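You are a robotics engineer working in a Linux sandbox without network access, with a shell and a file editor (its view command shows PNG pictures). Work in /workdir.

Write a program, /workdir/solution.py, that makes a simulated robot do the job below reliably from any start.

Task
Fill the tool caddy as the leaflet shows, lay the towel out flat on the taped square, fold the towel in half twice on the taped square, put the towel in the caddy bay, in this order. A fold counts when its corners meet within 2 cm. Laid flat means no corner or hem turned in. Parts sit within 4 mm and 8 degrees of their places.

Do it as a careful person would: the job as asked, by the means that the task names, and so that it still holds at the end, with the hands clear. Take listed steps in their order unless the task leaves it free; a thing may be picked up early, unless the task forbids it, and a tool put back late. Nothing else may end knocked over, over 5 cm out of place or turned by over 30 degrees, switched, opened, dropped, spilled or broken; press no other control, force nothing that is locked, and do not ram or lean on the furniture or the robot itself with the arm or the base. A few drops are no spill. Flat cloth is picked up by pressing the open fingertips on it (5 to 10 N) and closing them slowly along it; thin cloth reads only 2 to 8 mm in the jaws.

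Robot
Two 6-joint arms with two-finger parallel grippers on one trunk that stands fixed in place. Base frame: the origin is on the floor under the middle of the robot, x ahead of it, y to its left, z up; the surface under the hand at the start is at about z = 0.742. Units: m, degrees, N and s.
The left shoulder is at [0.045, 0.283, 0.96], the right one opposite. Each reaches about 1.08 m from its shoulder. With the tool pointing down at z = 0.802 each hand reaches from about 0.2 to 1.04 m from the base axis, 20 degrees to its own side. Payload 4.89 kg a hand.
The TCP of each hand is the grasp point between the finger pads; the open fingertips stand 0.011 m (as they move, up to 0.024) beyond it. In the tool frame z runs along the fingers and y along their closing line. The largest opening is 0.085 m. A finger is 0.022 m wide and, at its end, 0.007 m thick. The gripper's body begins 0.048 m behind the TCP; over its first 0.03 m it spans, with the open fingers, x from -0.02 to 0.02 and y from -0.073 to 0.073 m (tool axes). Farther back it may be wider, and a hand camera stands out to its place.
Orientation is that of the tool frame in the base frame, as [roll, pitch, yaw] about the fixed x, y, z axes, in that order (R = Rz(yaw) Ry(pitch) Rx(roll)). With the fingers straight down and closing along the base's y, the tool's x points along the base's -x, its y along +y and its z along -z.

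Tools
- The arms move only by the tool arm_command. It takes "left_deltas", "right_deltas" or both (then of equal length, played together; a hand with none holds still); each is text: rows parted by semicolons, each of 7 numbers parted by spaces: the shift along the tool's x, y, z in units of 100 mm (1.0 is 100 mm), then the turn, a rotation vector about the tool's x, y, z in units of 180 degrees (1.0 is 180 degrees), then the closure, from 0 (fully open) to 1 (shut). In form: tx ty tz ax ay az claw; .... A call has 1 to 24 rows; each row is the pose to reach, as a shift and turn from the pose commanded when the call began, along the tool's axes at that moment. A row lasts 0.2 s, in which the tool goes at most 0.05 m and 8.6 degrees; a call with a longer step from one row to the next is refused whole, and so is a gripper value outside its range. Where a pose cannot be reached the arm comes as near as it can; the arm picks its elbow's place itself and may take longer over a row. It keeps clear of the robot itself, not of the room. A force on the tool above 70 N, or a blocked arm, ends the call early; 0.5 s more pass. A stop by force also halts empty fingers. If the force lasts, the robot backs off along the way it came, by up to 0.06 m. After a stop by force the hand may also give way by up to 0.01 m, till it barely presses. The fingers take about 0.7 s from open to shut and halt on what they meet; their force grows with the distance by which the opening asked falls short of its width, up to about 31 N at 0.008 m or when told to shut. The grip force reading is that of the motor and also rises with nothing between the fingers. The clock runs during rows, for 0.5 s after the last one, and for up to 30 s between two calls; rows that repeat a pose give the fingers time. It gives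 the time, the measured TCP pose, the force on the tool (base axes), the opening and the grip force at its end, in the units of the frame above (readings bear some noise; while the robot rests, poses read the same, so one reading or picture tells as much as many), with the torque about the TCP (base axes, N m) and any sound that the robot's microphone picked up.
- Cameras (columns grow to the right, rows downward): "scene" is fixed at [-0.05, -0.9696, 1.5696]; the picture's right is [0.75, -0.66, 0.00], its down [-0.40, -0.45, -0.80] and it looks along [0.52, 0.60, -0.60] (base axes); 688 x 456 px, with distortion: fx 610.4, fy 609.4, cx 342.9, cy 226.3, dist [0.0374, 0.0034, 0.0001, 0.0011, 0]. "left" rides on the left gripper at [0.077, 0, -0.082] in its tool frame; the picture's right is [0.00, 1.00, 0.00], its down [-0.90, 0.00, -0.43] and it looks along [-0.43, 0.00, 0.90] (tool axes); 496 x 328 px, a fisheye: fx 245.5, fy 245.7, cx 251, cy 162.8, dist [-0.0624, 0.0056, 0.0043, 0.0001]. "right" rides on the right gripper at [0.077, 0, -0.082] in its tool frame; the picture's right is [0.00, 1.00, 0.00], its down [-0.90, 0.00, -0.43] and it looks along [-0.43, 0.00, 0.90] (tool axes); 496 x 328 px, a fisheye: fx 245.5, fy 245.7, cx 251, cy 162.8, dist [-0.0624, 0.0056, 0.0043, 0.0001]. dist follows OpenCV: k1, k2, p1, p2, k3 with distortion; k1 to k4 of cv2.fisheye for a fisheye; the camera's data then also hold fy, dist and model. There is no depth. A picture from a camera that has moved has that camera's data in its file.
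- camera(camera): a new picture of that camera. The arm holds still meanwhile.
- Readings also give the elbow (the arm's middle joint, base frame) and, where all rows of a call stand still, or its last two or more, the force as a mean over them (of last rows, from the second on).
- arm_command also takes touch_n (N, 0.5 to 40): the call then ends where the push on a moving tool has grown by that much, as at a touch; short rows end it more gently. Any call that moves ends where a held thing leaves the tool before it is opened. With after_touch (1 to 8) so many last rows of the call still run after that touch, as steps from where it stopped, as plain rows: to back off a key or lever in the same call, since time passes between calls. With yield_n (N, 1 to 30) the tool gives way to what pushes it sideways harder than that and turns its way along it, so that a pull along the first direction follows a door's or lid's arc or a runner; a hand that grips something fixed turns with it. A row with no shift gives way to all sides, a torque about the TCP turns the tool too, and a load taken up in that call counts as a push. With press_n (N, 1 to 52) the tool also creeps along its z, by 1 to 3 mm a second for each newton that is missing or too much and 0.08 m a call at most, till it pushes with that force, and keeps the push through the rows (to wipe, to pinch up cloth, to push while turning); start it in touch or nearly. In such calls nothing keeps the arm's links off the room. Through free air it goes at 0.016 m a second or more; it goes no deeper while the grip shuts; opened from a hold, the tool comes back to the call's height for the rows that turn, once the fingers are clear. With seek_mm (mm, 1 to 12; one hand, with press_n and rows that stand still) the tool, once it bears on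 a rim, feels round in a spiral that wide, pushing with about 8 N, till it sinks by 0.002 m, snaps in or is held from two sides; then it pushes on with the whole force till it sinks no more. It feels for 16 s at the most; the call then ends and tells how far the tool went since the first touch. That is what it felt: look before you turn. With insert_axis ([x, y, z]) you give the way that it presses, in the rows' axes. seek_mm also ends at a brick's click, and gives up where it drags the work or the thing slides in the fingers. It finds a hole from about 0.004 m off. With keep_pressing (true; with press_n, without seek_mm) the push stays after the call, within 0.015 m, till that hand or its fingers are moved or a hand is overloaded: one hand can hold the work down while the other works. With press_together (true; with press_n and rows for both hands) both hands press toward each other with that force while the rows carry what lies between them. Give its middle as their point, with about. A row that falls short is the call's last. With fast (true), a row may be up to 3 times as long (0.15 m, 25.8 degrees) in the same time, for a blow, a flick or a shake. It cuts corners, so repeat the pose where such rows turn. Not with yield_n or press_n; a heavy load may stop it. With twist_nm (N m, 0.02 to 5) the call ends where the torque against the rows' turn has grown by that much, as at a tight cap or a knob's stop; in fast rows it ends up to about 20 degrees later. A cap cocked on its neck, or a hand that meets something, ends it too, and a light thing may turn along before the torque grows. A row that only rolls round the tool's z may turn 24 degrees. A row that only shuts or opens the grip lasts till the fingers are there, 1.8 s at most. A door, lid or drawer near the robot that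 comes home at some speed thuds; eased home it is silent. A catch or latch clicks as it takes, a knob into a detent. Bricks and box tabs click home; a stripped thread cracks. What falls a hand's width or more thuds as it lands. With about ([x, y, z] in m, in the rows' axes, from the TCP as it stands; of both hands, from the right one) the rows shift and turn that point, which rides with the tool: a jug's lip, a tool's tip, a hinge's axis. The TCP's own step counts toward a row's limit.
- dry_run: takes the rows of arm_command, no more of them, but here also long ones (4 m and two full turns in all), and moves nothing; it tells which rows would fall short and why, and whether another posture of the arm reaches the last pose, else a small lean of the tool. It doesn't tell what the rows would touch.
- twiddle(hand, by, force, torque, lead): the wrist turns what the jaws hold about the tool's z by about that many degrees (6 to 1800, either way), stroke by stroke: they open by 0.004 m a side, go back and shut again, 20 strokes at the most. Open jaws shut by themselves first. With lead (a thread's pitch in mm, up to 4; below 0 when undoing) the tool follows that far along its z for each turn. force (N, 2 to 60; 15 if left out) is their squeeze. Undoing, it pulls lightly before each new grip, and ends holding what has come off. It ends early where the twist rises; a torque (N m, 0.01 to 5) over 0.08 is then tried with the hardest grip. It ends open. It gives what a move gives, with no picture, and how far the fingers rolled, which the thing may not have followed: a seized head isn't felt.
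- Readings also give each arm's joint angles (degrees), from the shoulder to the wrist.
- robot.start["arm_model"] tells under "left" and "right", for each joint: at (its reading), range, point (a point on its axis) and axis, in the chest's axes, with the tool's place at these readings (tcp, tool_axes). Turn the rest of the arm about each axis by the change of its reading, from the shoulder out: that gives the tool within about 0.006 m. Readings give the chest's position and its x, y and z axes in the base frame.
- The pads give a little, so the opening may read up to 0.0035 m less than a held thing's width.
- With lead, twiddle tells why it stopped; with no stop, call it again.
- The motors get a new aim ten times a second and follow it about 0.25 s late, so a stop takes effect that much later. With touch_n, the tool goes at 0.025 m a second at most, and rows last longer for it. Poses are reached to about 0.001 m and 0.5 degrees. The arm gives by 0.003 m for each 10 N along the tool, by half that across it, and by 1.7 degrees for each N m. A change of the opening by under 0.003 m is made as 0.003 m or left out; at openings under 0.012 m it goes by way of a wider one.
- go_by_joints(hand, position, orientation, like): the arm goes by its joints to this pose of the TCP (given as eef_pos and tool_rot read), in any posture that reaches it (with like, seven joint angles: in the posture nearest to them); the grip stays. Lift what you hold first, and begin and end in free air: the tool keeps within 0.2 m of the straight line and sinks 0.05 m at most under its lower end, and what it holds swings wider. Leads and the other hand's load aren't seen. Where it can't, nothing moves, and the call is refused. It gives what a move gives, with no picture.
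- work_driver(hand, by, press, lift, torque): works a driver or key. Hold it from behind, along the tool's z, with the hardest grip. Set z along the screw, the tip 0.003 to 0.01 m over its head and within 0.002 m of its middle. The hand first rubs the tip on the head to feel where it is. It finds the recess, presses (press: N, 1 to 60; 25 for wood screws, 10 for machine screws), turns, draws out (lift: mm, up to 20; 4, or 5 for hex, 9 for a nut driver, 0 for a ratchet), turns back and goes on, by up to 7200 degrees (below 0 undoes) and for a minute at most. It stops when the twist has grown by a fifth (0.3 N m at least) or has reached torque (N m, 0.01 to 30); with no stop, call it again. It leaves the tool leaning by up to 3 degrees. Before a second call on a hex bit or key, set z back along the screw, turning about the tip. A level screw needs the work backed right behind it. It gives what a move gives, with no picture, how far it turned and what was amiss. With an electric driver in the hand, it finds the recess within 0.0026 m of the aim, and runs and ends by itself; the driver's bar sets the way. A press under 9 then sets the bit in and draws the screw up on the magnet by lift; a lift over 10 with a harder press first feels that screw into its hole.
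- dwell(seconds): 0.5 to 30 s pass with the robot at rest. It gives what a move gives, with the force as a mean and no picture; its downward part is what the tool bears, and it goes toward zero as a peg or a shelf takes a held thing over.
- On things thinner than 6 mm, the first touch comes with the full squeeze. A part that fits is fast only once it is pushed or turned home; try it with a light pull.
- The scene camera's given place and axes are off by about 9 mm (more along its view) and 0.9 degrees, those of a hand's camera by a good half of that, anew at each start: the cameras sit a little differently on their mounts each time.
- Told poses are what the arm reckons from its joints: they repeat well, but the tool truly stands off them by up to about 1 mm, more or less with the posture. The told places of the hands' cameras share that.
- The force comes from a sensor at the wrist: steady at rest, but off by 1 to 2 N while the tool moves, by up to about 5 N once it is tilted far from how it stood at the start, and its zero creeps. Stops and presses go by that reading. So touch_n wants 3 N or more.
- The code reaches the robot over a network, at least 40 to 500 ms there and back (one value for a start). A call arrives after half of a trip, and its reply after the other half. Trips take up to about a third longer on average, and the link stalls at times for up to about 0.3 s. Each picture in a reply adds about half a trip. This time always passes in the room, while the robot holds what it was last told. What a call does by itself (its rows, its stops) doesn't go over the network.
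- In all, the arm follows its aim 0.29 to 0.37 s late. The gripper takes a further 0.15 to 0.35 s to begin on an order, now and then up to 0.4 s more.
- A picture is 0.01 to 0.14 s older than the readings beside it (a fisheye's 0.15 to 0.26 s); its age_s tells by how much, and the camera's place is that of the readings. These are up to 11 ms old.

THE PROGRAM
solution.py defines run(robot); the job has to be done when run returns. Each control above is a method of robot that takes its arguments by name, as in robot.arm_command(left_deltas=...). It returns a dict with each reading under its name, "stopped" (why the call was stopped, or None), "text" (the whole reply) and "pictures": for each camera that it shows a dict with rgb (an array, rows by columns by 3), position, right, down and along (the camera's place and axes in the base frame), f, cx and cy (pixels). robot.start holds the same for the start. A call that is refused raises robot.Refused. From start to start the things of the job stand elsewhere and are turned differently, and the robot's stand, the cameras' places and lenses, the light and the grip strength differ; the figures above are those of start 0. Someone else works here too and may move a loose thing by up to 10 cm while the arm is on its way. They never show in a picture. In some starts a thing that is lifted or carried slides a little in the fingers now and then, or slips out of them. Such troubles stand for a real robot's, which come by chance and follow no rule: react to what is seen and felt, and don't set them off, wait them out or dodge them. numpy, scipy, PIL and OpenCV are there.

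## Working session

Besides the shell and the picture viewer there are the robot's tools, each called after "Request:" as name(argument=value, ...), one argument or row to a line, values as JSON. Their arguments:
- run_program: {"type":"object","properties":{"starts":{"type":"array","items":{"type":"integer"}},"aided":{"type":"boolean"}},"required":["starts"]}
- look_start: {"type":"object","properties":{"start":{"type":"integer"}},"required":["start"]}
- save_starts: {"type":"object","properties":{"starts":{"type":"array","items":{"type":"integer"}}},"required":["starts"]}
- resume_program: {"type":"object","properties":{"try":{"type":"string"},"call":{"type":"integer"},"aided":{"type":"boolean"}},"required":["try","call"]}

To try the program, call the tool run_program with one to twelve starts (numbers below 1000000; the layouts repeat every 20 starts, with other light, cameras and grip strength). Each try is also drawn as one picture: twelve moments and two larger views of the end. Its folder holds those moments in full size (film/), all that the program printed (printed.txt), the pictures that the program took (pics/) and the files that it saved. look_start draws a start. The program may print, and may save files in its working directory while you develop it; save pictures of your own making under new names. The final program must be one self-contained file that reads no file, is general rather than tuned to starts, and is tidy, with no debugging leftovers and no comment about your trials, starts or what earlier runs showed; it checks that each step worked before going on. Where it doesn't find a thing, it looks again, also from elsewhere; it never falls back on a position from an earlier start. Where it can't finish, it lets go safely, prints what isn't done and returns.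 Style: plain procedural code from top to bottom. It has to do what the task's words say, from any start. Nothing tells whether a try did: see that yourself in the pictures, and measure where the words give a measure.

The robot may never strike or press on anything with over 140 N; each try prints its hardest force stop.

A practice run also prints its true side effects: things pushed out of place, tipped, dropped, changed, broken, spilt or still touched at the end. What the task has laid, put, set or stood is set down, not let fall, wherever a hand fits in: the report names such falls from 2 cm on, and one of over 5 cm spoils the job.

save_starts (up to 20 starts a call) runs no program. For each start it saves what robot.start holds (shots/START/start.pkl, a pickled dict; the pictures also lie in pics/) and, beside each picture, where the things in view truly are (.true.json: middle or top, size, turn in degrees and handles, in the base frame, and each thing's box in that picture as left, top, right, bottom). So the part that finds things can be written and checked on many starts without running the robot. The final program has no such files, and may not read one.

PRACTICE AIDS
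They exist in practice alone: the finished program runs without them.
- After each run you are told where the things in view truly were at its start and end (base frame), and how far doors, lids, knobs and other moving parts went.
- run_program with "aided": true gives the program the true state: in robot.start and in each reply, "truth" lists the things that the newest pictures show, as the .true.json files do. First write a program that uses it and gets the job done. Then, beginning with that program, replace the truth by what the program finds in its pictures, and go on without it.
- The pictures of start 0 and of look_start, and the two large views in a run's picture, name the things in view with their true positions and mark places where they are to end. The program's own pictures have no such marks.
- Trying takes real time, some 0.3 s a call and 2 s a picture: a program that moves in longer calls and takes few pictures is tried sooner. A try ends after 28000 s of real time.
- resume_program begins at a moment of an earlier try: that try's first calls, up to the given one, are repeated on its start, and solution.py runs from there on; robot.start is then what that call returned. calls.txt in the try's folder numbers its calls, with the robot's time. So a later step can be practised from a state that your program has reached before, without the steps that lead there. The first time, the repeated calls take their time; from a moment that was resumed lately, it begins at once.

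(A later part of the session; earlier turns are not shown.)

```bash
cd /workdir; sed -n 330,690p prog.py
```

```text
def rectangle(size, z, spacing=0.004, corner=0.01):
    points, normals = [], []
    for axis, other in ((0, 1), (1, 0)):
        along = np.arange(corner - size[other] / 2, size[other] / 2 - corner, spacing)
        for side in (-1, 1):
            normal = side * np.eye(3)[axis]
            points += [normal * size[axis] / 2 + t * np.eye(3)[other] + z * Z for t in along]
            normals += [normal] * len(along)
    return np.array(points), np.array(normals)


def fit_outline(pic, image, outline, place, reaches):
    """Snaps an outline (points, normals) onto the edges where the image rises along the normals.

    Gives the place, how far the outline had to swell, the edge points seen and which of them agree.
    """
    place, swell = np.array(place, float), 0.0
    for reach in reaches:
        normals = placed((0, 0, place[2]), outline[1])
        points = placed(place, outline[0]) + swell * normals
        steps = np.linspace(-reach, reach, 41)
        lines = points[:, None] + steps[:, None] * normals[:, None]
        pixel = np.linalg.norm(points.mean(axis=0) - pic.position) / pic.focal[0]
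        rise = gaussian_filter1d(sample(pic, image, lines), 0.6 * pixel * 20 / reach, axis=1, order=1, mode="nearest")
        offsets, strength = steps[rise.argmax(axis=1)], np.maximum(rise.max(axis=1), 0)
        strength *= sample(pic, pic.free, lines).min(axis=1) > 0.5
        weight = np.sqrt(np.minimum(strength / (np.percentile(strength, 70) + 1e-9), 1.0))
        basis = np.c_[normals[:, :2], np.cross(points - level(place, 0), normals)[:, 2], np.ones(len(points))]
        change = least_squares(lambda v: np.r_[weight * (basis @ v - offsets) / (0.5 * pixel), v / [0.01, 0.01, 0.1, 0.002]],
                               np.zeros(4), loss="cauchy", x_scale=0.001).x
        place += [change[0], change[1], np.degrees(change[2])]
        swell += change[3]
    agree = (abs(basis @ change - offsets) < pixel) & (weight > 0.35)
    return SimpleNamespace(place=place, swell=swell, seen=points + offsets[:, None] * normals, agree=agree)


def fit_mount(sightings, place):
    """How the camera sits on its mount, from edges of one thing seen in several pictures.

    Each sighting is (picture, points seen, the same points and their normals in the thing's frame).
    """
    rays = [(seen - pic.position) @ pic.axes.T for pic, seen, _, _ in sightings]

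    def misfit(v):
        errors = [v[:6] / [0.003, 0.003, 0.006, 0.006, 0.006, 0.006]]
        for ray, (pic, _, points, normals) in zip(rays, sightings):
            pic = remounted(pic, v[:6])
            direction = ray @ pic.axes
            hits = pic.position + direction * ((points[:, 2] - pic.position[2]) / direction[:, 2])[:, None]
            off = np.sum((hits - placed(v[6:], points)) * placed((0, 0, v[8]), normals), axis=1)
            errors.append(off * pic.focal[0] / np.linalg.norm(ray, axis=1))
        return np.concatenate(errors)

    fit = least_squares(misfit, np.r_[np.zeros(6), place], loss="soft_l1", f_scale=0.7, x_scale="jac")
    return fit.x[:6], fit.x[6:], np.median(abs(fit.fun[6:]))


# ---------------------------------------------------------------- the caddy and the tray

def caddy_pattern(points):
    block, bay = within(points, (0, 0), BLOCK_SIZE), within(points, (BAY_MIDDLE, 0), BAY_SIZE)
    by_block = within(points, (0, 0), np.add(BLOCK_SIZE, 0.03)) & ~block
    around = within(points, (CADDY_MIDDLE, 0), np.add(CADDY_SIZE, 0.03)) & ~within(points, (CADDY_MIDDLE, 0), CADDY_SIZE)
    taken = within(points, (0, 0), (0.024, 0.23)) | within(points, (0, 0.058), (0.056, 0.128))
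    return [("blue", block & ~taken, 0.5), ("blue", by_block, -0.5), ("white", bay, 0.2), ("green", block | bay, -1.0),
            ("green", around, 0.3)]


def tray_pattern(points):
    tray = within(points, (0, 0), TRAY_SIZE)
    around = within(points, (0, 0), np.add(TRAY_SIZE, 0.03)) & ~tray
    return [("white", tray, 0.5), ("green", tray, -1.0), ("green", around, 0.5), ("white", around, -0.3)]


def find_caddy(pic, known=None):
    """The caddy's place, close to where it is known to have been or else anywhere on the table; or None."""
    if known is None:
        known = match(pic, caddy_pattern, (0.58, -0.2), 0.33, range(-180, 180, 6), BLOCK_TOP, 0.005)[0]
    place, score = match(pic, caddy_pattern, known, 0.04, known[2] + np.arange(-6, 6.1), BLOCK_TOP, 0.002)
    return place if score > 0.55 and abs(place - known)[:2].max() < 0.035 else None


def shows_caddy(pic, caddy):
    return match(pic, caddy_pattern, caddy, 0.008, [caddy[2]], BLOCK_TOP, 0.002)[1] > 0.55


def find_hole(pic, caddy, part):
    """The middle of the part's hole, or None where it is filled or hidden."""
    spots = grid((*placed(caddy, part.hole * Y)[:2], caddy[2]), (0.02, 0.02), 0.001, BLOCK_TOP).reshape(-1, 1, 3)
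    points, normals = circle(part.bore, 0.0)
    outside, inside = (sample(pic, pic.light * pic.blue, spots + points + side * normals) for side in (0.0015, -0.0015))
    spot = spots[np.log((outside + 0.05) / (inside + 0.05)).clip(-0.3, 0.3).mean(axis=1).argmax(), 0]
    rim = fit_outline(pic, pic.light, circle(part.bore, BLOCK_TOP), level(spot, 0), (0.003, 0.002))
    empty = sample(pic, pic.white + pic.yellow + pic.red, spot + points * 0.6).mean() < 0.1
    return level(rim.place, BLOCK_TOP) if empty and rim.agree.mean() > 0.6 and abs(rim.swell) < 0.002 else None


def sight_holes(pic, caddy):
    """The holes that a picture shows, as a sighting for fit_mount."""
    found = [(find_hole(pic, caddy, part), [0, part.hole, BLOCK_TOP]) for part in PARTS]
    found = np.array([pair for pair in found if pair[0] is not None]).reshape(-1, 2, 3).repeat(2, axis=0)
    return pic, found[:, 0], found[:, 1], np.tile([X, Y], (len(found) // 2, 1))


def find_tray(pic, known=None):
    """The tray's place, close to where it is known to have been or else anywhere on the table; or None."""
    if known is None:
        place, score = match(pic, tray_pattern, (0.55, -0.35), 0.3, range(-90, 90, 5), TRAY_RIM, 0.005)
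    else:
        place, score = match(pic, tray_pattern, known, 0.03, known[2] + np.arange(-9, 10, 3), TRAY_RIM, 0.004)
    rim = fit_outline(pic, -pic.rgb[..., 0], rectangle(TRAY_SIZE, TRAY_RIM), place, (0.01, 0.005, 0.003))
    ends = rim.agree[abs(rectangle(TRAY_SIZE, TRAY_RIM)[1][:, 0]) > 0]
    return rim.place if score > 0.6 and rim.agree.mean() > 0.3 and ends.mean() > 0.2 else None


def find_bowl(pic, part, around, span, foot):
    """The foot of the mortar or the sieve, standing upright at the height foot; or None."""
    z = foot + part.height
    points, normals = circle(BOWL_RADIUS, 0.0, 32)
    bare = (1 - pic.green) * (1 - pic.blue) * pic.free
    spots = grid(level(around, 0), (2 * span, 2 * span), 0.0015, z).reshape(-1, 1, 3)
    spots = spots[sample(pic, bare * (pic.light < 0.75), spots + 0.7 * points[::4]).mean(axis=1) > 0.7]
    rim, inside = (sample(pic, pic.light, spots + points + side * normals) for side in (0.0012, -0.003))
    score = np.log((rim + 0.05) / (inside + 0.05)).clip(-0.2, 0.2).mean(axis=1) / 0.2
    score *= (sample(pic, pic.brass, spots + points).mean(axis=1) > 0.3) == (part.name == "sieve")
    if not (score > 0.7).any():
        return None
    fit = fit_outline(pic, pic.light, circle(BOWL_RADIUS, z), level(spots[score.argmax(), 0], 0), (0.003, 0.002))
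    return level(fit.place, foot) if fit.agree.mean() > 0.5 else None


def is_seated(pic, caddy, part):
    """Whether the picture shows the part upright in its hole."""
    foot = placed(caddy, [0, part.hole, part.floor])
    if part.colour is None:
        seen = find_bowl(pic, part, foot, 0.015, part.floor)
        return seen is not None and np.linalg.norm(seen - foot) < 0.007
    shafts = grid(level(foot, 0), (0.014, 0.014), 0.001, foot[2]).reshape(-1, 1, 3) + np.outer(np.arange(0.028, 0.056, 0.002), Z)
    return sample(pic, getattr(pic, part.colour), shafts).mean(axis=1).max() > 0.5


def search(bot, find, what):
    """Looks over the right half of the table from one point after another until find sees its thing."""
    for x, y, yaw in ((0.58, -0.24, 0), (0.56, -0.40, 0), (0.62, -0.12, 0), (0.45, -0.3, 0), (0.55, -0.45, 60)):
        place = find(look_from(bot, "right", np.array([x, y, 1.2]), yaw, -12))
        if place is not None:
            return place
    raise Unfinished("the %s was not found" % what)


def placing_yaw(caddy):
    """The hand's yaw over the block: jaws across the row, camera on the side of the holes still empty."""
    return nearest(caddy[2] + 90, 45)


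def calibrate_right(bot):
    """Finds the caddy and, from its holes seen from all sides, how the right camera sits."""
    for _ in range(3):
        bot.caddy = search(bot, find_caddy, "caddy")
        sightings = []
        for shift, z, turn in ((0.05, 0.98, -90), (0, 0.895, -135), (0, 0.895, -85), (0, 0.895, -35),
                               (0, 0.895, 15), (-0.04, 0.96, 0)):
            hop(bot, "right", placed(bot.caddy, [0, shift, z]), down(placing_yaw(bot.caddy) + turn), OPEN, 0.89)
            pic = look(bot, "right")
            caddy = find_caddy(pic, bot.caddy)
            if caddy is None:
                break
            sightings.append(sight_holes(pic, caddy))
        sightings = [s for s in sightings if len(s[1]) >= 6]
        if len(sightings) >= 5:
            mount, caddy, misfit = fit_mount(sightings, bot.caddy)
            if misfit < 0.5:
                bot.mount["right"], bot.caddy = mount, caddy
                return
    raise Unfinished("the caddy's holes could not be measured")


def locate_part(bot, part):
    """Looks at a part from close above. Gives its foot and the yaw to grip it with."""
    foot = placed(bot.tray, [part.stand, 0, TRAY_FLOOR])
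    for _ in range(6):
        yaw = bot.tray[2] + part.turn
        pic = look_from(bot, "right", level(foot, 0.975) - 0.02 * heading(yaw), yaw, 0, OPEN)
        if part.colour is None:
            seen = find_bowl(pic, part, foot, 0.12, foot[2])
            if seen is None:
                seen = search(bot, lambda view: find_bowl(view, part, foot, 0.25, TRAY_FLOOR), part.name)
            raised = (within(relative(bot.tray, seen), (0, 0), TRAY_SIZE)
                      or within(relative(bot.caddy, seen), (BAY_MIDDLE, 0), BAY_SIZE))
            seen[2] = TRAY_FLOOR if raised else TABLE
        else:
            tray = find_tray(pic, bot.tray)
            bot.tray = search(bot, find_tray, "tray") if tray is None else tray
            seen = placed(bot.tray, [part.stand, 0, TRAY_FLOOR])
        if np.linalg.norm(seen - foot) < 0.012 and abs(seen - foot)[2] < 0.001 and pose(bot, "right")[0][2] < 0.95:
            return seen, bot.tray[2] + part.turn
        foot = seen
    raise Unfinished("the %s was not found" % part.name)


def holds(bot, part):
    return bot.opening["right"] == 0 and abs(gap(bot, "right") - part.width) < 0.004


def carry_part(bot, part, way, **how):
    """Moves the right hand with a part in it. False if the part has slipped out."""
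    arrived = move(bot, {"right": way}, **how)
    if not arrived and holds(bot, part) and "left the tool" not in str(bot.reading["stopped"]):
        raise Unfinished("the hand with the %s was stopped on its way" % part.name)
    return arrived and holds(bot, part)


def let_go_of_part(bot, part):
    move(bot, {"right": [(None, None, part.width + 0.016)]})
    travel(bot, {"right": [(level(pose(bot, "right")[0], max(0.90, pose(bot, "right")[0][2])),)]}, step=0.03)


def pick_part(bot, part):
    """Lifts a part clear of the others. Gives where its foot is in the tool frame, or None if it isn't held."""
    foot, yaw = locate_part(bot, part)
    grip = foot + part.grip * Z
    hop(bot, "right", foot + (part.height + 0.03) * Z, down(yaw), min(OPEN, part.width + 0.03), 0.893)
    if move(bot, {"right": [(grip, down(yaw))]}, touch_n=6):
        move(bot, {"right": [(grip, down(yaw), part.width + 0.008)]})
        move(bot, {"right": [(None, None, 0.0)]})
    tcp, turn = pose(bot, "right")
    if (holds(bot, part) and carry_part(bot, part, [(tcp + 0.03 * Z,)], step=0.01)
            and carry_part(bot, part, [(level(tcp, CARRY_HEIGHT + part.grip),)], step=0.03)):
        return turn.inv().apply(foot - tcp) * [1, 0, 1]
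    let_go_of_part(bot, part)
    return None


def locate_hole(bot, part):
    """Looks at the part's hole from close above, past the part in the jaws. None if that has slipped out."""
    for back in (0.015, 0.0, 0.03, 0.015):
        turn = down(placing_yaw(bot.caddy))
        tcp = placed(bot.caddy, [0, part.hole, CARRY_HEIGHT + part.grip]) - turn.apply((CAMERA[0] - back) * X)
        if not carry_part(bot, part, [(tcp, turn)]):
            return None
        pic = look(bot, "right")
        hole = find_hole(pic, bot.caddy, part) if shows_caddy(pic, bot.caddy) else None
        if hole is not None:
            bot.caddy[:2] += (hole - placed(bot.caddy, part.hole * Y))[:2]
            return hole
        bot.caddy = search(bot, find_caddy, "caddy")
    raise Unfinished("the hole for the %s was not found" % part.name)


def insert_part(bot, part, foot):
    """Lowers the held part to the bottom of its hole, feeling for the hole if it meets the rim."""
    def depth():
        return BLOCK_TOP - pose(bot, "right")[0][2] + foot[2]

    for _ in range(4):
        hole = locate_hole(bot, part)
        turn = down(placing_yaw(bot.caddy))
        at_rim = None if hole is None else hole - turn.apply(foot)
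        if hole is None or not carry_part(bot, part, [(level(at_rim, CARRY_HEIGHT + part.grip), turn),
                                                      (at_rim + 0.022 * Z,)], step=0.03):
            return False
        if move(bot, {"right": [(at_rim + 0.003 * Z, turn)]}, touch_n=4):
            move(bot, {"right": [(at_rim + (part.floor - BLOCK_TOP - 0.005) * Z, turn)]}, step=0.002, touch_n=4)
        if depth() < BLOCK_TOP - part.floor - 0.002:
            move(bot, {"right": [()]}, rows=10, press_n=5)
        if depth() < 0.005:
            move(bot, {"right": [()]}, rows=3, press_n=8, seek_mm=4)
        if depth() > 0.005:
            return True
        if not carry_part(bot, part, [(level(pose(bot, "right")[0], CARRY_HEIGHT + part.grip),)], step=0.02):
            return False
    raise Unfinished("the %s would not go into its hole" % part.name)


def square_blade(bot, part):
    """Pinches the seated spatula's flat blade, which turns it along the row."""
    tcp, turn = pose(bot, "right")
    move(bot, {"right": [(None, None, 0.022)]})
    travel(bot, {"right": [(tcp + (part.height - part.grip + 0.006) * Z, turn)]}, step=0.02)
    move(bot, {"right": [(None, None, 0.0)]}, rows=8, hold=3)


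def check_seat(bot, part):
    for back in (0.06, 0.04, 0.08):
        yaw = placing_yaw(bot.caddy)
        pic = look_from(bot, "right", placed(bot.caddy, [0, part.hole, 0.98]) - back * heading(yaw), yaw, 0, OPEN)
        if is_seated(pic, bot.caddy, part):
            return True
        bot.caddy = search(bot, find_caddy, "caddy")
    return False


def seat_part(bot, part):
    for _ in range(5):
        foot = pick_part(bot, part)
        if foot is None:
            continue
        inserted = insert_part(bot, part, foot)
        if inserted and part.name == "spatula":
            square_blade(bot, part)
        let_go_of_part(bot, part)
        if inserted and check_seat(bot, part):
            return
    raise Unfinished("the %s could not be put in its place" % part.name)


def fill_caddy(bot):
    calibrate_right(bot)
    bot.tray = search(bot, find_tray, "tray")
    for part in PARTS:
        seat_part(bot, part)


# ---------------------------------------------------------------- the taped square

def square_pattern(points):
    return [("yellow", within(points, (0, 0), (SQUARE,) * 2) & ~within(points, (0, 0), (SQUARE - 2 * TAPE,) * 2), 1.0)]


def find_square(pic):
    place, score = match(pic, square_pattern, (0.6, 0.2), 0.25, range(-45, 45, 3), TABLE, 0.006)
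    return place if score > 0.4 else None


def sight_tape(pic, square):
    """The edges of the tape that a picture shows, as a sighting for fit_mount."""
    outer, inner = rectangle((SQUARE,) * 2, TABLE, 0.01, 0.025), rectangle((SQUARE - 2 * TAPE,) * 2, TABLE, 0.01)
    points, normals = np.r_[outer[0], inner[0]], np.r_[-outer[1], inner[1]]
    seen = placed(square, points)
    across = placed((0, 0, square[2]), normals)
    steps = np.linspace(-0.02, 0.02, 81)
    lines = seen[:, None] + steps[:, None] * across[:, None]
    rise = gaussian_filter1d(sample(pic, pic.rgb[..., 0] - pic.rgb[..., 2], lines), 2.5, axis=1, order=1, mode="nearest")
    seen += steps[rise.argmax(axis=1), None] * across
    clear = (sample(pic, pic.yellow * pic.free, seen + 0.006 * across) > 0.5) & (sample(pic, pic.green * pic.free, seen - 0.007 * across) > 0.5)
    return pic, seen[clear], points[clear], normals[clear]


def calibrate_left(bot):
    """Finds the taped square and, from its edges seen from several sides, how the left camera sits."""
    for x, y in ((0.56, 0.22), (0.62, 0.12), (0.48, 0.32)):
        square = find_square(look_from(bot, "left", np.array([x, y, 1.22]), 0, -12, OPEN))
        if square is None:
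            continue
        sightings = [sight_tape(look_from(bot, "left", placed(square, eye), yaw, pitch), square) for eye, yaw, pitch in (
            ((-0.02, 0.02, 1.2), 0, -12), ((-0.05, 0.08, 1.12), -70, -5), ((-0.05, -0.03, 1.12), 55, -8),
            ((-0.13, 0.02, 1.06), 0, 8))]
        if min(len(sighting[1]) for sighting in sightings) > 60:
            mount, square, misfit = fit_mount(sightings, square)
            if misfit < 0.6:
                bot.mount["left"], bot.square = mount, square
                return
    raise Unfinished("the taped square was not found")


# ---------------------------------------------------------------- seeing the towel

def towel_outline(pic, region, z, caddy=None):
    """The outline, anticlockwise, of the red-checked thing within a region (place, size) at the height z; or None."""
    ground = grid(*region, CELL, z)
    table = cv2.morphologyEx((sample(pic, pic.green + pic.yellow, ground) > 0.5).astype(np.uint8), cv2.MORPH_OPEN, np.ones((5, 5)))
```

```bash
cd /workdir; sed -n 690,1130p prog.py
```

```text
    table = cv2.morphologyEx((sample(pic, pic.green + pic.yellow, ground) > 0.5).astype(np.uint8), cv2.MORPH_OPEN, np.ones((5, 5)))
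    if table.any():
        cv2.fillConvexPoly(table, cv2.convexHull(cv2.findNonZero(table)), 1)
    cloth = (sample(pic, pic.cloth * pic.free, ground) > 0.5) & (table > 0)
    if caddy is not None:
        for rim in (TABLE, BLOCK_TOP):
            hiding = pic.position + (ground - pic.position) * (rim - pic.position[2]) / (z - pic.position[2])
            cloth &= ~within(relative(caddy, hiding.reshape(-1, 3)), (CADDY_MIDDLE, 0), np.add(CADDY_SIZE, 0.008)).reshape(cloth.shape)
    count, labels = cv2.connectedComponents(cv2.morphologyEx(cloth.astype(np.uint8), cv2.MORPH_OPEN, np.ones((3, 3))))
    checks = np.bincount(labels.ravel(), sample(pic, pic.red, ground).ravel(), count)[1:] * CELL ** 2
    if count < 2 or checks.max() < 2e-5:
        return None
    rim = max(cv2.findContours((labels == checks.argmax() + 1).astype(np.uint8), cv2.RETR_EXTERNAL, cv2.CHAIN_APPROX_NONE)[0], key=len)
    return resampled(ground[rim[:, 0, 1], rim[:, 0, 0]])


def fit_sides(outline, yaw=0.0):
    """The corners of the four-sided figure that fits an outline, anticlockwise from the near right one as seen along yaw."""
    yaw = nearest(cv2.minAreaRect(outline[:, :2].astype(np.float32))[2], yaw, 90)
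    own = relative((0, 0, yaw), outline)[:, :2]
    own = (own - own.min(axis=0)) / np.ptp(own, axis=0) - 0.5
    lines = []
    for axis, sign in ((0, -1), (1, -1), (0, 1), (1, 1)):
        side = outline[(sign * own[:, axis] > abs(own[:, 1 - axis])) & (abs(own[:, 1 - axis]) < 0.42), :2]
        dx, dy, x, y = cv2.fitLine(side.astype(np.float32), cv2.DIST_L1, 0, 1e-4, 1e-4).ravel()
        lines.append([dy, -dx, dx * y - dy * x])
    corners = np.cross(lines, np.roll(lines, -1, axis=0))
    return np.c_[corners[:, :2] / corners[:, 2:], np.full(4, TABLE)]


def resampled(outline):
    """The outline smoothed, with its points CELL apart."""
    ring = gaussian_filter1d(outline, 1.0, axis=0, mode="wrap")
    ring = np.r_[ring, ring[:1]]
    run = np.r_[0, np.linalg.norm(np.diff(ring, axis=0), axis=1).cumsum()]
    return np.array([np.interp(np.arange(0, run[-1], CELL), run, v) for v in ring.T]).T


def find_corners(outline):
    """The points of an outline that may be the towel's own corners, in the outline's order.

    Each has its tip, its inward bearing, its place on the outline, how much of the tip is missing, and a score.
    """
    before, after = (np.roll(outline, k, axis=0) - outline for k in (16, -16))
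    angles = np.degrees(np.arctan2(np.cross(after, before)[:, 2], np.sum(after * before, axis=1))) % 360
    corners = []
    for i in np.flatnonzero((angles < 150) & (angles == minimum_filter1d(angles, 29, mode="wrap"))):
        arms = [np.take(outline, i + side * np.arange(7, 23), axis=0, mode="wrap") for side in (-1, 1)]
        ways = [unit(arm[8:].mean(axis=0) - arm[:8].mean(axis=0)) for arm in arms]
        bend = sum(np.cross(arm - arm.mean(axis=0), way)[:, 2].std() for arm, way in zip(arms, ways))
        angle = (bearing(ways[0]) - bearing(ways[1])) % 360
        back = np.linalg.lstsq(np.c_[ways[0], -ways[1]], arms[1].mean(axis=0) - arms[0].mean(axis=0), rcond=None)[0]
        blunt = np.linalg.norm(arms[0].mean(axis=0) + back[0] * ways[0] - outline, axis=1).min()
        corners.append(SimpleNamespace(tip=outline[i], inward=bearing(ways[1]) + angle / 2, index=i, blunt=blunt,
                                       score=1 - abs(angle - 88) / 60 - bend / 0.004 - min(blunt, 0.012) / 0.03))
    return corners


def rate_hem(outline, first, second, favoured):
    """The stretch of the outline from one corner to another, with a score for being one free hem that is easy to take."""
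    count = (second.index - first.index) % len(outline)
    hem = np.take(outline, first.index + np.arange(count + 1), axis=0, mode="wrap")[:, :2].astype(np.float32)
    hull = cv2.convexHull(hem)
    notch = max(cv2.pointPolygonTest(hull, tuple(map(float, p)), True) for p in hem[::3])
    line, span = nearest(bearing(second.tip - first.tip), 80), np.linalg.norm(second.tip - first.tip)
    facing = 1 if -10 < line < 170 else -1
    score = first.score + second.score - notch / 0.03 + 0.3 * min(abs(np.sin(np.radians(line))), 0.5) + 0.3 * facing * favoured
    if (min(first.score, second.score) > 0.1 and notch < 0.01 and count * CELL < span + 0.035
            and abs(np.subtract(TOWEL, span)).min() < 0.015):
        score += 0.9 if span < np.mean(TOWEL) else 0.3 if area(outline) < 0.92 * np.prod(TOWEL) else -0.9
    else:
        score += (min(np.sin(np.radians(line)), 0.5) - 0.5 - max(0.23 - count * CELL, count * CELL - 0.30, 0) / 0.06
                  - max(0.17 - span, 0) / 0.02)
    return SimpleNamespace(ends=dict(zip(("right", "left"), (first, second)[::facing])), facing=facing,
                           length=count * CELL, score=score)


def hem_grips(outline, hem):
    """For each hand, the point of the hem near its end, and the bearing of the hem's outside there."""
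    grips = {}
    for hand in HANDS:
        side = SIDES[hand] * hem.facing
        stretch = np.take(outline, hem.ends[hand].index - side * int(INSET / CELL) + np.arange(-12, 13), axis=0, mode="wrap")
        out = bearing(stretch[13:].mean(axis=0) - stretch[:12].mean(axis=0)) - 90
        grips[hand] = SimpleNamespace(point=level(stretch.mean(axis=0), TABLE), out=out, yaw=out - 90 * side, side=side, splay=0)
    return grips


def can_pinch(hand, grip):
    """Whether the arm reaches a grip and its wrist turns far enough."""
    twist = nearest(grip.yaw, -90 * SIDES[hand]) - bearing(grip.point - SHOULDERS[hand]) - 10 * SIDES[hand]
    return abs(twist) < 170 and arm_stretch(hand, *tips(hand, grip.point, grip.yaw, 0.05, True)[:2]) < 0.805


def find_hem(outline, favoured=1):
    """The best hem that both hands can reach, with their grips."""
    hems = [rate_hem(outline, *pair, favoured) for pair in permutations(find_corners(outline), 2)]
    for hem in sorted(hems, key=lambda hem: -hem.score):
        hem.grips = hem_grips(outline, hem)
        if (np.linalg.norm(hem.grips["left"].point - hem.grips["right"].point) > 0.11
                and all(can_pinch(hand, grip) for hand, grip in hem.grips.items())):
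            return hem
    raise Unfinished("no hem of the towel could be reached")


def area(outline):
    return cv2.contourArea(outline[:, :2].astype(np.float32))


def lies_flat(bot, outline):
    """Whether the towel lies on the square at its full size, lengthwise, with all four corners whole."""
    corners = fit_sides(outline)
    missing = max(np.linalg.norm(outline - corner, axis=1).min() for corner in corners)
    return (area(outline) > np.prod(TOWEL) and missing < 0.012
            and np.linalg.norm(corners[1] - corners[0]) > np.mean(TOWEL)
            and within(relative(bot.square, corners), (0, 0), (SQUARE - TAPE,) * 2).all())


def still_there(bot, hand, outline, point):
    """Whether a hand's camera sees the towel's edge where the outline has it, around a point."""
    pic = look(bot, hand)
    outward = np.cross(np.roll(outline, -3, axis=0) - np.roll(outline, 3, axis=0), Z) / (6 * CELL)
    near = np.linalg.norm(outline - point, axis=1) < 0.06
    inside, outside = (outline[near] + side * 0.008 * outward[near] for side in (-1, 1))
    free = sample(pic, pic.free, inside) * sample(pic, pic.free, outside) > 0.5
    return np.sum((sample(pic, pic.cloth, inside) > sample(pic, pic.cloth, outside) + 0.4)[free]) > 0.5 * free.sum()


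def sight_corner(bot, hand, expected, inward):
    """The place of the towel's corner that lies on the table near expected, as a hand's camera sees it; or None."""
    outline = towel_outline(look(bot, hand), ((*expected[:2], 0), (0.5, 0.5)), TABLE + 0.002)
    corners = [corner for corner in ([] if outline is None else find_corners(outline))
               if abs(nearest(corner.inward - inward, 0)) < 25 and np.linalg.norm(corner.tip - expected) < 0.06 and corner.score > 0.3]
    return level(max(corners, key=lambda corner: corner.score).tip, TABLE) if corners else None


def park_right(bot):
    """Draws the right hand back toward the robot, then aside."""
    here, turn = pose(bot, "right")
    rest = np.array([0.40, bot.square[1] - 0.58, 1.02])
    if np.linalg.norm(here - rest) > 0.03:
        high = level(here, max(here[2], 0.92))
        back = np.array([min(here[0], max(0.45, bot.square[0] - 0.05)), here[1], high[2]])
        travel(bot, {"right": [(high, leaned("right", high, turn)), (back, down(45)), (rest, down(45), OPEN)]})


def view_towel(bot, middle, height):
    """The towel's outline as seen from above a point, from higher up where the fingers hide some of it; or None."""
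    park_right(bot)
    for height in (height, height + 0.08):
        pic = look_from(bot, "left", level(middle, TABLE) + height * (Z - 0.09 * X), 0, -12, OPEN)
        outline = towel_outline(pic, ((*middle[:2], 0), (0.7, 0.7)), TABLE + 0.002, bot.caddy)
        if outline is None or sample(pic, cv2.erode(pic.free, np.ones((5, 5))), outline).min() > 0.5:
            break
    return outline


def find_towel(bot, around, height):
    """The towel's outline as seen from straight above it. Looks where it is expected, then all over the square."""
    for shift in ((0, 0, 0), None, (-0.12, -0.12, 0), (0.12, 0.12, 0), (0.12, -0.12, 0), (-0.12, 0.12, 0)):
        middle = around if shift is None or not any(shift) else placed(bot.square, shift)
        outline = view_towel(bot, middle, height if shift == (0, 0, 0) else 0.46)
        for _ in range(3):
            if outline is None:
                break
            seen = (outline.min(axis=0) + outline.max(axis=0)) / 2
            if np.linalg.norm((seen - middle)[:2]) < 0.035:
                return outline
            middle, outline = seen, view_towel(bot, seen, height)
    raise Unfinished("the towel was not found")


# ---------------------------------------------------------------- handling cloth

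def tips(hand, point, yaw, opening=0.0, both=False, splay=0.0):
    """The waypoint that has the fingertips on either side of point, leaned no more than the reach demands.

    With both, the hand leans only in the way that keeps both fingertips at one height.
    With splay, it leans that much toward its camera's side to begin with.
    """
    def stretch(turn):
        return arm_stretch(hand, point - 0.022 * turn.apply(Z), turn)

    axis = heading(yaw + 90) if both else heading(bearing(point - SHOULDERS[hand]) + 90)
    for angle in range(46):
        turn = min((Rotation.from_rotvec(side * angle * axis, degrees=True) * down(yaw, splay) for side in (1, -1)), key=stretch)
        if stretch(turn) < 0.80:
            break
    low = 0.011 * abs(turn.apply(X)[2]) + (opening / 2 + 0.007) * abs(turn.apply(Y)[2])
    return point - finger_length(opening) * turn.apply(Z) + low * Z, turn, opening


def fingertips(bot, hand):
    tcp, turn = pose(bot, hand)
    return tcp + finger_length(gap(bot, hand)) * turn.apply(Z)


def rise(bot, hands, height):
    """Lifts the hands straight up till their fingertips are that far over the table."""
    ways = {}
    for hand in hands:
        tcp, turn = pose(bot, hand)
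        tcp[2] = max(tcp[2], TABLE + height + 0.024)
        ways[hand] = [(tcp, turn)]
    travel(bot, ways, step=0.03)


def load(bot, hand):
    """The force on a hand along its fingers, and the torque about the line between its fingertips' middles."""
    turn = pose(bot, hand)[1]
    force, torque = (turn.inv().apply(bot.reading[hand + name]) for name in ("_ft_force", "_torque"))
    return np.array([force[2], torque[0] + 0.022 * force[1]])


def press_evenly(bot, hands, span):
    """Presses the open fingertips down, rolling each hand until both of them bear."""
    idle = {hand: load(bot, hand) for hand in hands}
    rolls = dict.fromkeys(hands, 0.0)
    for _ in range(7):
        move(bot, {hand: [(None, pose(bot, hand)[1] * Rotation.from_euler("x", rolls[hand], degrees=True))]
                   for hand in hands}, hold=2, press_n=PRESS)
        for hand in hands:
            force, torque = load(bot, hand) - idle[hand]
            uneven = np.clip(torque / (max(-force, 4.0) * span / 2), -1, 1)
            if abs(uneven) < 0.5:
                rolls[hand] = 0.0
            else:
                rolls[hand] = np.clip(2 * rolls[hand], -1.6, 1.6) if uneven * rolls[hand] > 0 else 0.4 * uneven
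        if not any(rolls.values()):
            return


def pinch_spot(grip, bite):
    """The point between the open fingertips for pinching an edge, and their opening."""
    opening = bite + 0.016
    return grip.point - (bite - opening / 2) * heading(grip.out), opening


def hover(bot, grips, bite):
    """Brings the open fingers over the edge points to be pinched."""
    rise(bot, grips, 0.10)
    ways = {}
    for hand, grip in grips.items():
        point, opening = pinch_spot(grip, bite)
        above = tips(hand, level(point, 0.90 if hand == "right" else 0.85), grip.yaw, opening, False, grip.splay)
        halfway = (pose(bot, hand)[0] + above[0]) / 2, down(nearest(grip.yaw, -90 * SIDES[hand]) / 2 + 20 * (hand == "right"))
        ways[hand] = [halfway, above, tips(hand, point + 0.05 * Z, grip.yaw, opening, True, grip.splay)]
    travel(bot, ways, hold=2)


def pinch(bot, grips, bite):
    """Presses the hovering fingers on both sides of an edge and closes them.

    The finger on the cloth keeps its place, and the hand rolls so that the other one stays down on the table.
    """
    ways = {}
    for hand, grip in grips.items():
        point, opening = pinch_spot(grip, bite)
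        ways[hand] = [tips(hand, point + z * Z, grip.yaw, opening, True, grip.splay) for z in (0.03, 0.012, 0.005, 0.003)]
    move(bot, ways, hold=3)
    press_evenly(bot, grips, opening + 0.007)
    for hand, grip in grips.items():
        tcp, turn = pose(bot, hand)
        ways[hand] = []
        for share, width in [*zip(np.linspace(0.15, 0.85, 5), np.linspace(opening, 0.02, 6)[1:]), (1.0, 0.0)]:
            roll = turn.apply(Y)[2] * (1 - (opening + 0.007) / (max(width, 0.02) + 0.007))
            ways[hand].append((tcp - share * (opening / 2 - 0.005) * heading(grip.out), turn * Rotation.from_rotvec(KEEP * roll * X), width))
    move(bot, ways, hold=4, press_n=PRESS)
    bot.reading = bot.robot.dwell(seconds=1.0)


def take_edge(bot, outline, grips, bite):
    """Pinches the towel's edge, once the hands' cameras have shown that it has not been moved."""
    hover(bot, grips, bite)
    if not all(still_there(bot, hand, outline, grip.point) for hand, grip in grips.items()):
        raise Spoiled("the towel is not where it was seen")
    pinch(bot, grips, bite)


def carry(bot, ways, **how):
    """A move with the towel in the hands, which has to keep it there."""
    move(bot, ways, **how)
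    if bot.reading["stopped"] and "touch_n" not in how or min(gap(bot, hand) for hand in ways) < 0.0007:
        raise Spoiled("the towel slipped from the fingers")


def edge_grips(ends, facing, insets, splays=None):
    """Grips for both hands on the edge between ends; facing is 1 where it faces away from the robot, else -1."""
    line = bearing(ends["left"] - ends["right"])
    return {hand: SimpleNamespace(point=level(ends[hand] - side * insets[hand] * heading(line), TABLE), out=line - 90 * facing,
                                  side=side * facing, yaw=line - 90 - 90 * side, splay=splays[hand] if splays else 0) for hand, side in SIDES.items()}


def held_width(bot):
    return np.linalg.norm(fingertips(bot, "left") - fingertips(bot, "right"))


def hold_poses(grips, stations):
    """Waypoints for the hands that hold one edge. A station is (its middle, the bearing of its outside, their distance)."""
    return {hand: [tips(hand, middle + grip.side * width / 2 * heading(out + 90), grip.yaw + out - grip.out, splay=grip.splay)
                   for middle, out, width in stations] for hand, grip in grips.items()}


def let_go_of_edge(bot, grips, pull):
    """Opens the hands with a last pull, so that the pinched edge springs open and sinks down without a pleat."""
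    move(bot, {hand: [(pose(bot, hand)[0] + pull, None, 0.05)] for hand in grips}, hold=3)
    rise(bot, grips, 0.07)


def pat(bot, grips, edge, out, width, ahead):
    """Pats the ridge that a pinch has left flat with the closed fingers, toward the edge, whose middle is given."""
    for back in PATS:
        move(bot, hold_poses(grips, [(edge - back * ahead + 0.05 * Z, out, width)]), step=0.025, hold=3)
        move(bot, hold_poses(grips, [(edge + (0.003 - back) * ahead + 0.010 * Z, out, width)]), step=0.01, hold=2)
        move(bot, {hand: [(pose(bot, hand)[0] + 0.003 * ahead,)] for hand in grips}, rows=3, hold=3, press_n=PRESS)
        rise(bot, grips, 0.05)


# ---------------------------------------------------------------- the towel's steps

def spread(bot, outline, hem, middle):
    """Lifts the towel by one hem, pulls that taut and lays the towel out around middle."""
    grips, out, ahead = hem.grips, 90 - 90 * hem.facing, hem.facing * X
    take_edge(bot, outline, grips, BITE)
    carry(bot, {hand: [(pose(bot, hand)[0] + 0.06 * Z,)] for hand in HANDS}, step=0.03)
    high = np.array([max(middle[0] - 0.20 * hem.facing, 0.30), middle[1], TABLE + 0.36])
    end = level(middle + (TOWEL[0] / 2 - 0.052) * ahead, TABLE + 0.025)
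    carry(bot, hold_poses(grips, [(high, out, hem.length - 2 * INSET - 0.025)]), step=0.04, hold=1)
    carry(bot, hold_poses(grips, [(high, out, TOWEL[0] - 2 * INSET)]), step=0.002, touch_n=3)
    width = held_width(bot) - 0.005
    way = high + 0.03 * ahead - 0.06 * Z, end - 0.07 * ahead + 0.035 * Z, end
    carry(bot, hold_poses(grips, [(point, out, width) for point in way]), step=0.03)
    let_go_of_edge(bot, grips, 0.025 * ahead)


def sight_free_hem(bot, middle, out):
    """The middle of the hem that lies on the table ahead of the hands, and the bearing of its outside."""
    half = {hand: side * TOWEL[1] / 2 * heading(out + 90) for hand, side in SIDES.items()}
    ends = {hand: sight_corner(bot, hand, middle + half[hand], out - 135 * side) for hand, side in SIDES.items()}
    if ends["left"] is None or ends["right"] is None:
        return next((ends[hand] - half[hand] for hand in HANDS if ends[hand] is not None), middle), out
    return (ends["left"] + ends["right"]) / 2, bearing(ends["left"] - ends["right"]) - 90


def lay_flat(bot):
    """Spreads the towel until it lies flat on the square, and returns its outline."""
    middle = placed(bot.square, [0, 0.03, TABLE])
    outline = find_towel(bot, middle - [0.07, 0.09, 0], 0.35)
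    favoured = 1
    for _ in range(7):
        if lies_flat(bot, outline):
            return outline
        hem = find_hem(outline, favoured)
        spread(bot, outline, hem, middle)
        outline = find_towel(bot, middle, 0.45)
        favoured = -hem.facing if area(outline) < 0.92 * np.prod(TOWEL) else 1
    raise Unfinished("the towel could not be laid flat")


def folding_spot(bot):
    """Where the once folded towel is to lie: on the square, in easy reach and clear of the caddy."""
    x, y = bot.square[:2]
    rim = placed(bot.caddy, rectangle(CADDY_SIZE, 0.0)[0] + CADDY_MIDDLE * X)[:, 1].max()
    return np.array([np.clip(0.58, x - 0.035, x + 0.035), np.clip(rim + 0.22, y - 0.035, y + 0.05), TABLE])


def fold_first(bot, outline):
    """Lifts the flat towel by its far hem, lays its lower half down backward and brings the hem onto the free one."""
    corners = fit_sides(outline)
    grips = edge_grips({"left": corners[2], "right": corners[1]}, 1, dict.fromkeys(HANDS, FIRST_INSET))
    take_edge(bot, outline, grips, FIRST_BITE)
    width, held = held_width(bot) + 0.002, level(fingertips(bot, "left") + fingertips(bot, "right"), 2 * TABLE) / 2
    first, out = grips["left"].out, SPINE - 90
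    spot = folding_spot(bot) + TOWEL[0] / 4 * heading(out)

    def stations(point, out, *steps):
        return [(point + ahead * heading(out) + height * Z, out, width) for ahead, height in steps]

    carry(bot, hold_poses(grips, stations(held, first, (-0.01, 0.07), (-0.115, 0.275)) + stations(spot, (first + out) / 2, (0, 0.375))
                          + stations(spot, out, (DRAG, 0.375))), step=0.035, hold=3)
    ways = hold_poses(grips, stations(spot, out, (DRAG, 0.335), (-0.045, 0.285), (-0.125, 0.245), (-0.24, 0.14)))
    ways["left"][:2] = [(p + TILT * Z, turn) for p, turn, _ in ways["left"][:2]]
    carry(bot, ways, step=0.025, hold=3)
    hem, out = sight_free_hem(bot, spot, out)
    carry(bot, hold_poses(grips, stations(hem, out, (-0.15, 0.12))), step=0.02, hold=3)
    hem, out = sight_free_hem(bot, hem, out)
    way = (-0.105, 0.087), (-0.078, 0.05), (-FIRST_BITE - 0.013, 0.025)
    carry(bot, hold_poses(grips, stations(hem + SHIFT * heading(out + 90), out + 2.5, *way)), step=0.015)
    let_go_of_edge(bot, grips, 0.025 * heading(out))
    pat(bot, grips, hem + SHIFT * heading(out + 90), out, TOWEL[1] - 0.05, heading(out))


def fold_second(bot, outline):
    """Turns the near end of the once folded towel over onto its far end."""
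    corners = fit_sides(outline, SPINE)
    grips = edge_grips({"left": corners[3], "right": corners[0]}, -1, END_INSETS, SPLAY)
    take_edge(bot, outline, grips, END_BITE)
    ahead = unit(corners[1] - corners[0])
    across, out = np.cross(Z, ahead), bearing(-ahead)
    aside = ((fingertips(bot, "left") + fingertips(bot, "right")) / 2 - corners[0]) @ across
    radius = np.linalg.norm(corners[1] - corners[0]) / 2 - FLAP
    fold = (corners[0] + corners[1]) / 2 + aside * across
    arc = [fold - radius * np.cos(a) * ahead + max(0.9 * radius * np.sin(a), DROP) * Z - END_SHIFT * a / np.pi * across
           for a in np.radians(np.arange(20, 181, 20))]
    carry(bot, hold_poses(grips, [(point, out, held_width(bot)) for point in arc]), step=0.02, hold=1)
    move(bot, {hand: [(None, None, 0.04)] for hand in HANDS}, hold=3)
    sweep(bot, ahead)
    rise(bot, HANDS, 0.06)
    pat(bot, grips, corners[1] + 0.08 * across, out, 0.12, ahead)


def sweep(bot, ahead):
    move(bot, {hand: [(pose(bot, hand)[0] + 0.04 * ahead,)] for hand in HANDS}, step=0.01)


def stow(bot, outline):
    """Takes the folded towel by its last fold and draws it over the rim into the bay, so that its corners never hang."""
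    corners = fit_sides(outline, SPINE)
    first, out = bearing(corners[0] - corners[3]) - 90, nearest(bot.caddy[2], -90, 90)
    grips = {"left": SimpleNamespace(point=(corners[0] + corners[3]) / 2, out=first, side=0, splay=0, yaw=first + 90)}
    take_edge(bot, outline, grips, STACK_BITE)
    tip, bay, ahead = fingertips(bot, "left"), placed(bot.caddy, [BAY_MIDDLE, 0, BAY_FLOOR]), heading(out)
    end = bay + (TOWEL[1] / 4 - STACK_BITE + 0.005) * ahead
    carry(bot, hold_poses(grips, [(level(tip + 0.01 * heading(first), TABLE + 0.04), first, 0), (bay - 0.17 * ahead + SLED * Z, out, 0),
                                  (end - 0.03 * ahead + SLED * Z, out, 0), (end + 0.02 * Z, out, 0)]), step=0.015)
    let_go_of_edge(bot, grips, 0.0 * ahead)


def start(robot):
    return SimpleNamespace(robot=robot, reading=robot.start, gain={}, opening={hand: OPEN for hand in HANDS},
                           mount={hand: np.zeros(6) for hand in HANDS})


def run(robot):
    bot = start(robot)
    hop(bot, "left", np.array([0.45, 0.45, 1.05]), down(0))
    fill_caddy(bot)
```

```bash
cd /workdir; cat solution.py; echo -----; cat dev/job4.py; echo -----; cat dev/wrap.py; echo ----; cat dev/res.sh dev/ed.py
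```

```text
import sys; sys.path.insert(0,'/workdir/dev')
from job4 import *
def probe(bot,tag,u,cams=('right',)):
    for c in cams: D['tag']=tag; look(bot,c)
    K=corners(); t=level(fingertips(bot,'right'),TABLE); NOTE.append(tag[0]+''.join(mm(inframe(K[i]-t,bearing(u))[[0,2]]) for i in (3,0)))
def fold2(bot,outline,bite,mode):
    for attempt in range(3):
        q=fit_sides(outline,SPINE); G=edge_grips({'left':q[3],'right':q[0]},-1,P.END_INSETS,P.SPLAY)
        take_edge(bot,outline,G,bite)
        if attempt==0: length=np.linalg.norm(q[1]-q[0]); mid=(q[0]+q[1])/2
        u=unit(q[1]-q[0]); v,out=np.cross(Z,u),bearing(-u); probe(bot,'pinch',u)
        held=(fingertips(bot,'left')+fingertips(bot,'right'))/2
        radius=length/2-bite-0.010; fold=mid+((held-mid)@v)*v; w=held_width(bot)
        arc=[(fold-radius*np.cos(a)*u+max(0.9*radius*np.sin(a),P.DROP)*Z-P.END_SHIFT*a/np.pi*v,out,w) for a in np.radians(np.arange(20,181,20))]
        carry(bot,hold_poses(G,arc[:2]),step=0.02,hold=3); probe(bot,'forty',u,('left','right'))
        if corners()[0][2]>TABLE+0.02 or attempt==2: break
        res('  LOST',*notes())
        carry(bot,hold_poses(G,[(level(held,TABLE+0.02)+0.005*u,out,w)]),step=0.02); let_go_of_edge(bot,G,-0.015*u)
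        P.pat(bot,G,(G['left'].point+G['right'].point)/2,out,w,-u)
        outline=seen(bot,'again',folding_spot(bot),0.35); once('again'); bite+=0.008
    carry(bot,hold_poses(G,arc[2:]),step=0.02,hold=3); probe(bot,'land',u)
    move(bot,{h:[(None,None,0.04)] for h in HANDS},hold=3); probe(bot,'open',u)
    if mode==0: sweep(bot,u)
    else: move(bot,{h:[(pose(bot,h)[0]+x*u+z*Z,) for x,z in ((0.004,0.008),(0.02,0.008),(0.032,0.004),(0.04,-0.003))] for h in HANDS},step=0.01)
    probe(bot,'swept',u)
    rise(bot,HANDS,0.06); P.pat(bot,G,q[1]+0.08*v,out,0.12,u)
def job(bot):
    k=ticket('w'); bite=(0.034,0.040)[k%2]; mode=k//2%2; P.TILT=0.03*(k%3==0 or D['truth']['tool caddy']['yaw']<-150); P.STACK_BITE=(0.045,0.038,0.052)[k%3]
    res(k,'bite',bite,'mode',mode,'tilt',P.TILT,'stack',P.STACK_BITE)
    P.fold_second=lambda bot,o: fold2(bot,o,bite,mode)
    o=flat(bot)
    for step in (first,second,third):
        if o is not None: o=step(bot,o)
def run(robot):
    guarded(job,begin(robot))
-----
import sys; sys.path.insert(0,'/workdir/dev')
from fu import *
NOTE=[]
def notes(): v=list(NOTE); NOTE.clear(); return v
def stack(tag,way,*more):
    K=corners(); xy=int(1000*max(np.linalg.norm((a-b)[:2]) for a in K for b in K))
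    res('  %-5s'%tag,*[mm(inframe(K[i]-level(K[1],TABLE),way)) for i in (2,3,0)],'S%d/%d'%(xy,spreadof()),*more,*notes())
def once(tag,*more):
    K=corners(); way=bearing(K[1]-K[0])-90; D['way']=way+90
    res('  %-5s'%tag,mm(inframe(K[2]-K[1],way)),mm(inframe(K[3]-K[0],way)),'top',int(1000*(truth('towel')['top_z']-TABLE)),*more,*notes())
def spies(pre=True):
    op=P.pinch
    def spyp(bot,G,b,*a): op(bot,G,b,*a); NOTE.append('g'+mm(np.array([gap(bot,h) for h in G])*10))
    P.pinch=spyp
    lf=P.lies_flat
    def spyl(bot,o):
        v=lf(bot,o)
        if truth('towel')['lies_open']>0.45: res('lay',v,state().split(' ',4)[4],*notes())
        return v
    P.lies_flat=spyl
    pt=P.pat
    def spyt(bot,G,*a):
        who=sys._getframe(1).f_code.co_name
        if pre and who!='fold_first':
            peek(bot,'prepat'); stack('pre',D['way'] if who=='fold_second' else nearest(bot.caddy[2],0,90))
        pt(bot,G,*a)
    P.pat=spyt
def parts(bot):
    out=[]
    c=tcaddy()
    for p in PARTS:
        t=next(v for k,v in D['truth'].items() if p.name in k)
        out.append(mm(relative(c,np.array(t['centre']))[:2]-[0,p.hole]))
    res('parts',*out,'t%d'%bot.reading['clock'])
def prepare(bot,fill=True):
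    hop(bot,'left',np.array([0.45,0.45,1.05]),down(0))
    if fill: fill_caddy(bot); parts(bot)
    else: calibrate_right(bot)
    hop(bot,'right',np.array([0.40,-0.40,1.05]),down(45)); calibrate_left(bot)
def first(bot,o):
    P.fold_first(bot,o); o=seen(bot,'once',folding_spot(bot),0.35); K=corners(); q=fit_sides(o,30); u=heading(bearing(K[1]-K[0])-90)
    once('ONCE','len',mm([(K[1]-q[2])@u,(K[0]-q[3])@u]))
    return o if max(np.linalg.norm(K[1]-K[2]),np.linalg.norm(K[0]-K[3]))<0.03 else None
def second(bot,o):
    P.fold_second(bot,o); o=seen(bot,'twice',folding_spot(bot)+0.07*heading(30),0.3); stack('TWICE',D['way'])
    return o if spreadof()<45 else None
def third(bot,o):
    P.stow(bot,o); park_right(bot); bay=placed(bot.caddy,[BAY_MIDDLE,0,TABLE]); D['tag']='bay'; look_from(bot,'left',bay+0.3*Z,0,-12,OPEN)
    stack('BAY',nearest(bot.caddy[2],90,90),'centre',mm(relative(bot.caddy,np.array(truth('towel')['centre']))[:2]-[BAY_MIDDLE,0]),'t%d'%bot.reading['clock'])
def whole(bot,*steps,fill=True):
    spies(); prepare(bot,fill); o=P.lay_flat(bot)
    for step in steps or (first,second,third):
        if o is not None: o=step(bot,o)
def lay_spies():
    fh=P.find_hem
    def spyh(*a):
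        h=fh(*a); K=corners(); NOTE.append('hem'+''.join(str(np.linalg.norm(K-c.tip,axis=1).argmin()) for c in h.ends.values())); return h
    P.find_hem=spyh
import t2 as _t2
def corners(): return _t2.corners()[D.get('order',[0,1,2,3])]
def flat(bot,fill=False,pre=False):
    lay_spies(); spies(pre); prepare(bot,fill); o=P.lay_flat(bot)
    K=corners(); q=fit_sides(o); D['order']=[int(np.linalg.norm(K-c,axis=1).argmin()) for c in q[[0,3,2,1]]]
    if D['order']!=[0,1,2,3]: res('order',D['order'])
    return o
-----
"""dev harness: logs calls, saves pictures with truth."""
import sys, pickle, time, builtins, traceback, os, shutil, inspect
sys.path.insert(0,'/workdir')
import numpy as np
import prog as P
D={'n':0,'calls':0,'t0':time.time(),'truth':{},'bot':None}
def log(*a):
    with open('log.txt','a') as f: builtins.print(*a,file=f)
def res(*a):
    with open('res.txt','a') as f: builtins.print(*a,file=f)
    log('##',*a)
SKIP=('move','travel','hop','look','look_from','arm_command','camera','where','f','<lambda>','<module>','wrapped','carry_part','rise','view_towel','<dictcomp>','spy')
def where():
    fr=sys._getframe(1)
    while fr and (fr.f_code.co_name in SKIP or fr.f_code.co_filename.endswith('wrap.py')): fr=fr.f_back
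    part=fr.f_locals.get('part') if fr else None
    return (fr.f_code.co_name if fr else '?')+('-'+part.name if hasattr(part,'name') else '')
def short(v):
    if isinstance(v,np.ndarray): return str(np.round(v,4).tolist()).replace(' ','') if v.size<13 else 'arr%s'%(v.shape,)
    if isinstance(v,(tuple,list)): return '('+','.join(short(x) for x in v[:8])+')'
    if isinstance(v,(float,np.floating)): return '%.4f'%v
    if isinstance(v,dict): return v.get('name') or '{'+','.join('%s:%s'%(k,short(x)) for k,x in v.items())+'}'
    if hasattr(v,'__dict__'): return 'ns'
    return str(v)[:60]
class Proxy:
    def __init__(s,robot): s.r=robot; s.start=robot.start; s.Refused=robot.Refused; s.note(robot.start)
    def note(s,r):
        for t in r.get('truth') or []: D['truth'][t['name']]=t
    def arm_command(s,**kw):
        r=s.r.arm_command(**kw); D['calls']+=1
        hs=[h for h in P.HANDS if h+'_deltas' in kw]
        extra=[l[:170] for l in r['text'].split('\n') if l and not l.startswith(('clock','left_','right_','chest','left joints','right joints'))]
        log('%3d %6.1f %4.0f %-18s'%(D['calls'],r['clock'],time.time()-D['t0'],where()),' | '.join('%s %s F%s%s gap %.4f g%.0f'%(h[0],r[h+'_eef_pos'],r[h+'_ft_force'],' T%s R%s'%(r[h+'_torque'],r[h+'_tool_rot']) if 'press_n' in kw or D.get('torque') else '',r[h+'_finger_gap'],r[h+'_grasp_force']) for h in hs).replace(', ',','),{k:v for k,v in kw.items() if 'deltas' not in k} or '',extra or '')
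        return r
    def dwell(s,**kw): D['calls']+=1; return s.r.dwell(**kw)
    def dry_run(s,**kw): D['calls']+=1; return s.r.dry_run(**kw)
    def go_by_joints(s,**kw): D['calls']+=1; return s.r.go_by_joints(**kw)
    def camera(s,camera):
        r=s.r.camera(camera=camera); D['calls']+=1; D['n']+=1; s.note(r); bot=D['bot']; tag=D.pop('tag',None) or where()
        d=dict(pic=r['pictures'][camera],truth=r.get('truth'),r={k:v for k,v in bot.reading.items() if k not in('pictures','truth','arm_model')},tag=tag,cam=camera)
        if camera in bot.gain: d.update(gain=bot.gain[camera],mount=bot.mount[camera])
        pickle.dump(d,open('p%03d_%s_%s.pkl'%(D['n'],camera,tag),'wb'))
        log('%3d   pic %d %s %s'%(D['calls'],D['n'],camera,tag))
        return r
def watch(*names):
    for name in names:
        def make(fn,name):
            def wrapped(*a,**k):
                v=fn(*a,**k); log('      %s(%s) -> %s'%(name,','.join(x.name for x in a if hasattr(x,'name')),short(v))); return v
            return wrapped
        setattr(P,name,make(getattr(P,name),name))
def begin(robot):
    shutil.copy('/workdir/prog.py','prog_used.py')
    D['bot']=bot=P.start(Proxy(robot)); return bot
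def truth(name): return D['truth'].get(name)
def guarded(fn,*a):
    try: fn(*a); return True
    except Exception as e:
        log(traceback.format_exc()); res('FAILED',repr(e)[:200]); return False
def ticket(tag):
    for k in range(100):
        try: os.close(os.open(f'/tmp/ticket_{tag}_{k}',os.O_CREAT|os.O_EXCL)); return k
        except FileExistsError: pass
----
for f in $(ls runs/$1_start*/res.txt); do echo "$(head -1 $f | cut -d' ' -f1) $f"; done | sort -n | while read k f; do echo "[$(echo $f | sed 's/.*start//;s/\/.*//')] $(cat $f)"; done
"""tiny editing helpers: from ed import *; rep(a,b); between(a,b,new); save()"""
S={'s':open('/workdir/prog.py').read()}
def rep(a,b):
    assert a in S['s'],a
    S['s']=S['s'].replace(a,b)
def between(a,b,new):
    s=S['s']; i=s.index(a); j=s.index(b,i+1) if b else len(s); S['s']=s[:i]+new+s[j:]
def save():
    compile(S['s'],'prog.py','exec'); open('/workdir/prog.py','w').write(S['s'])
```

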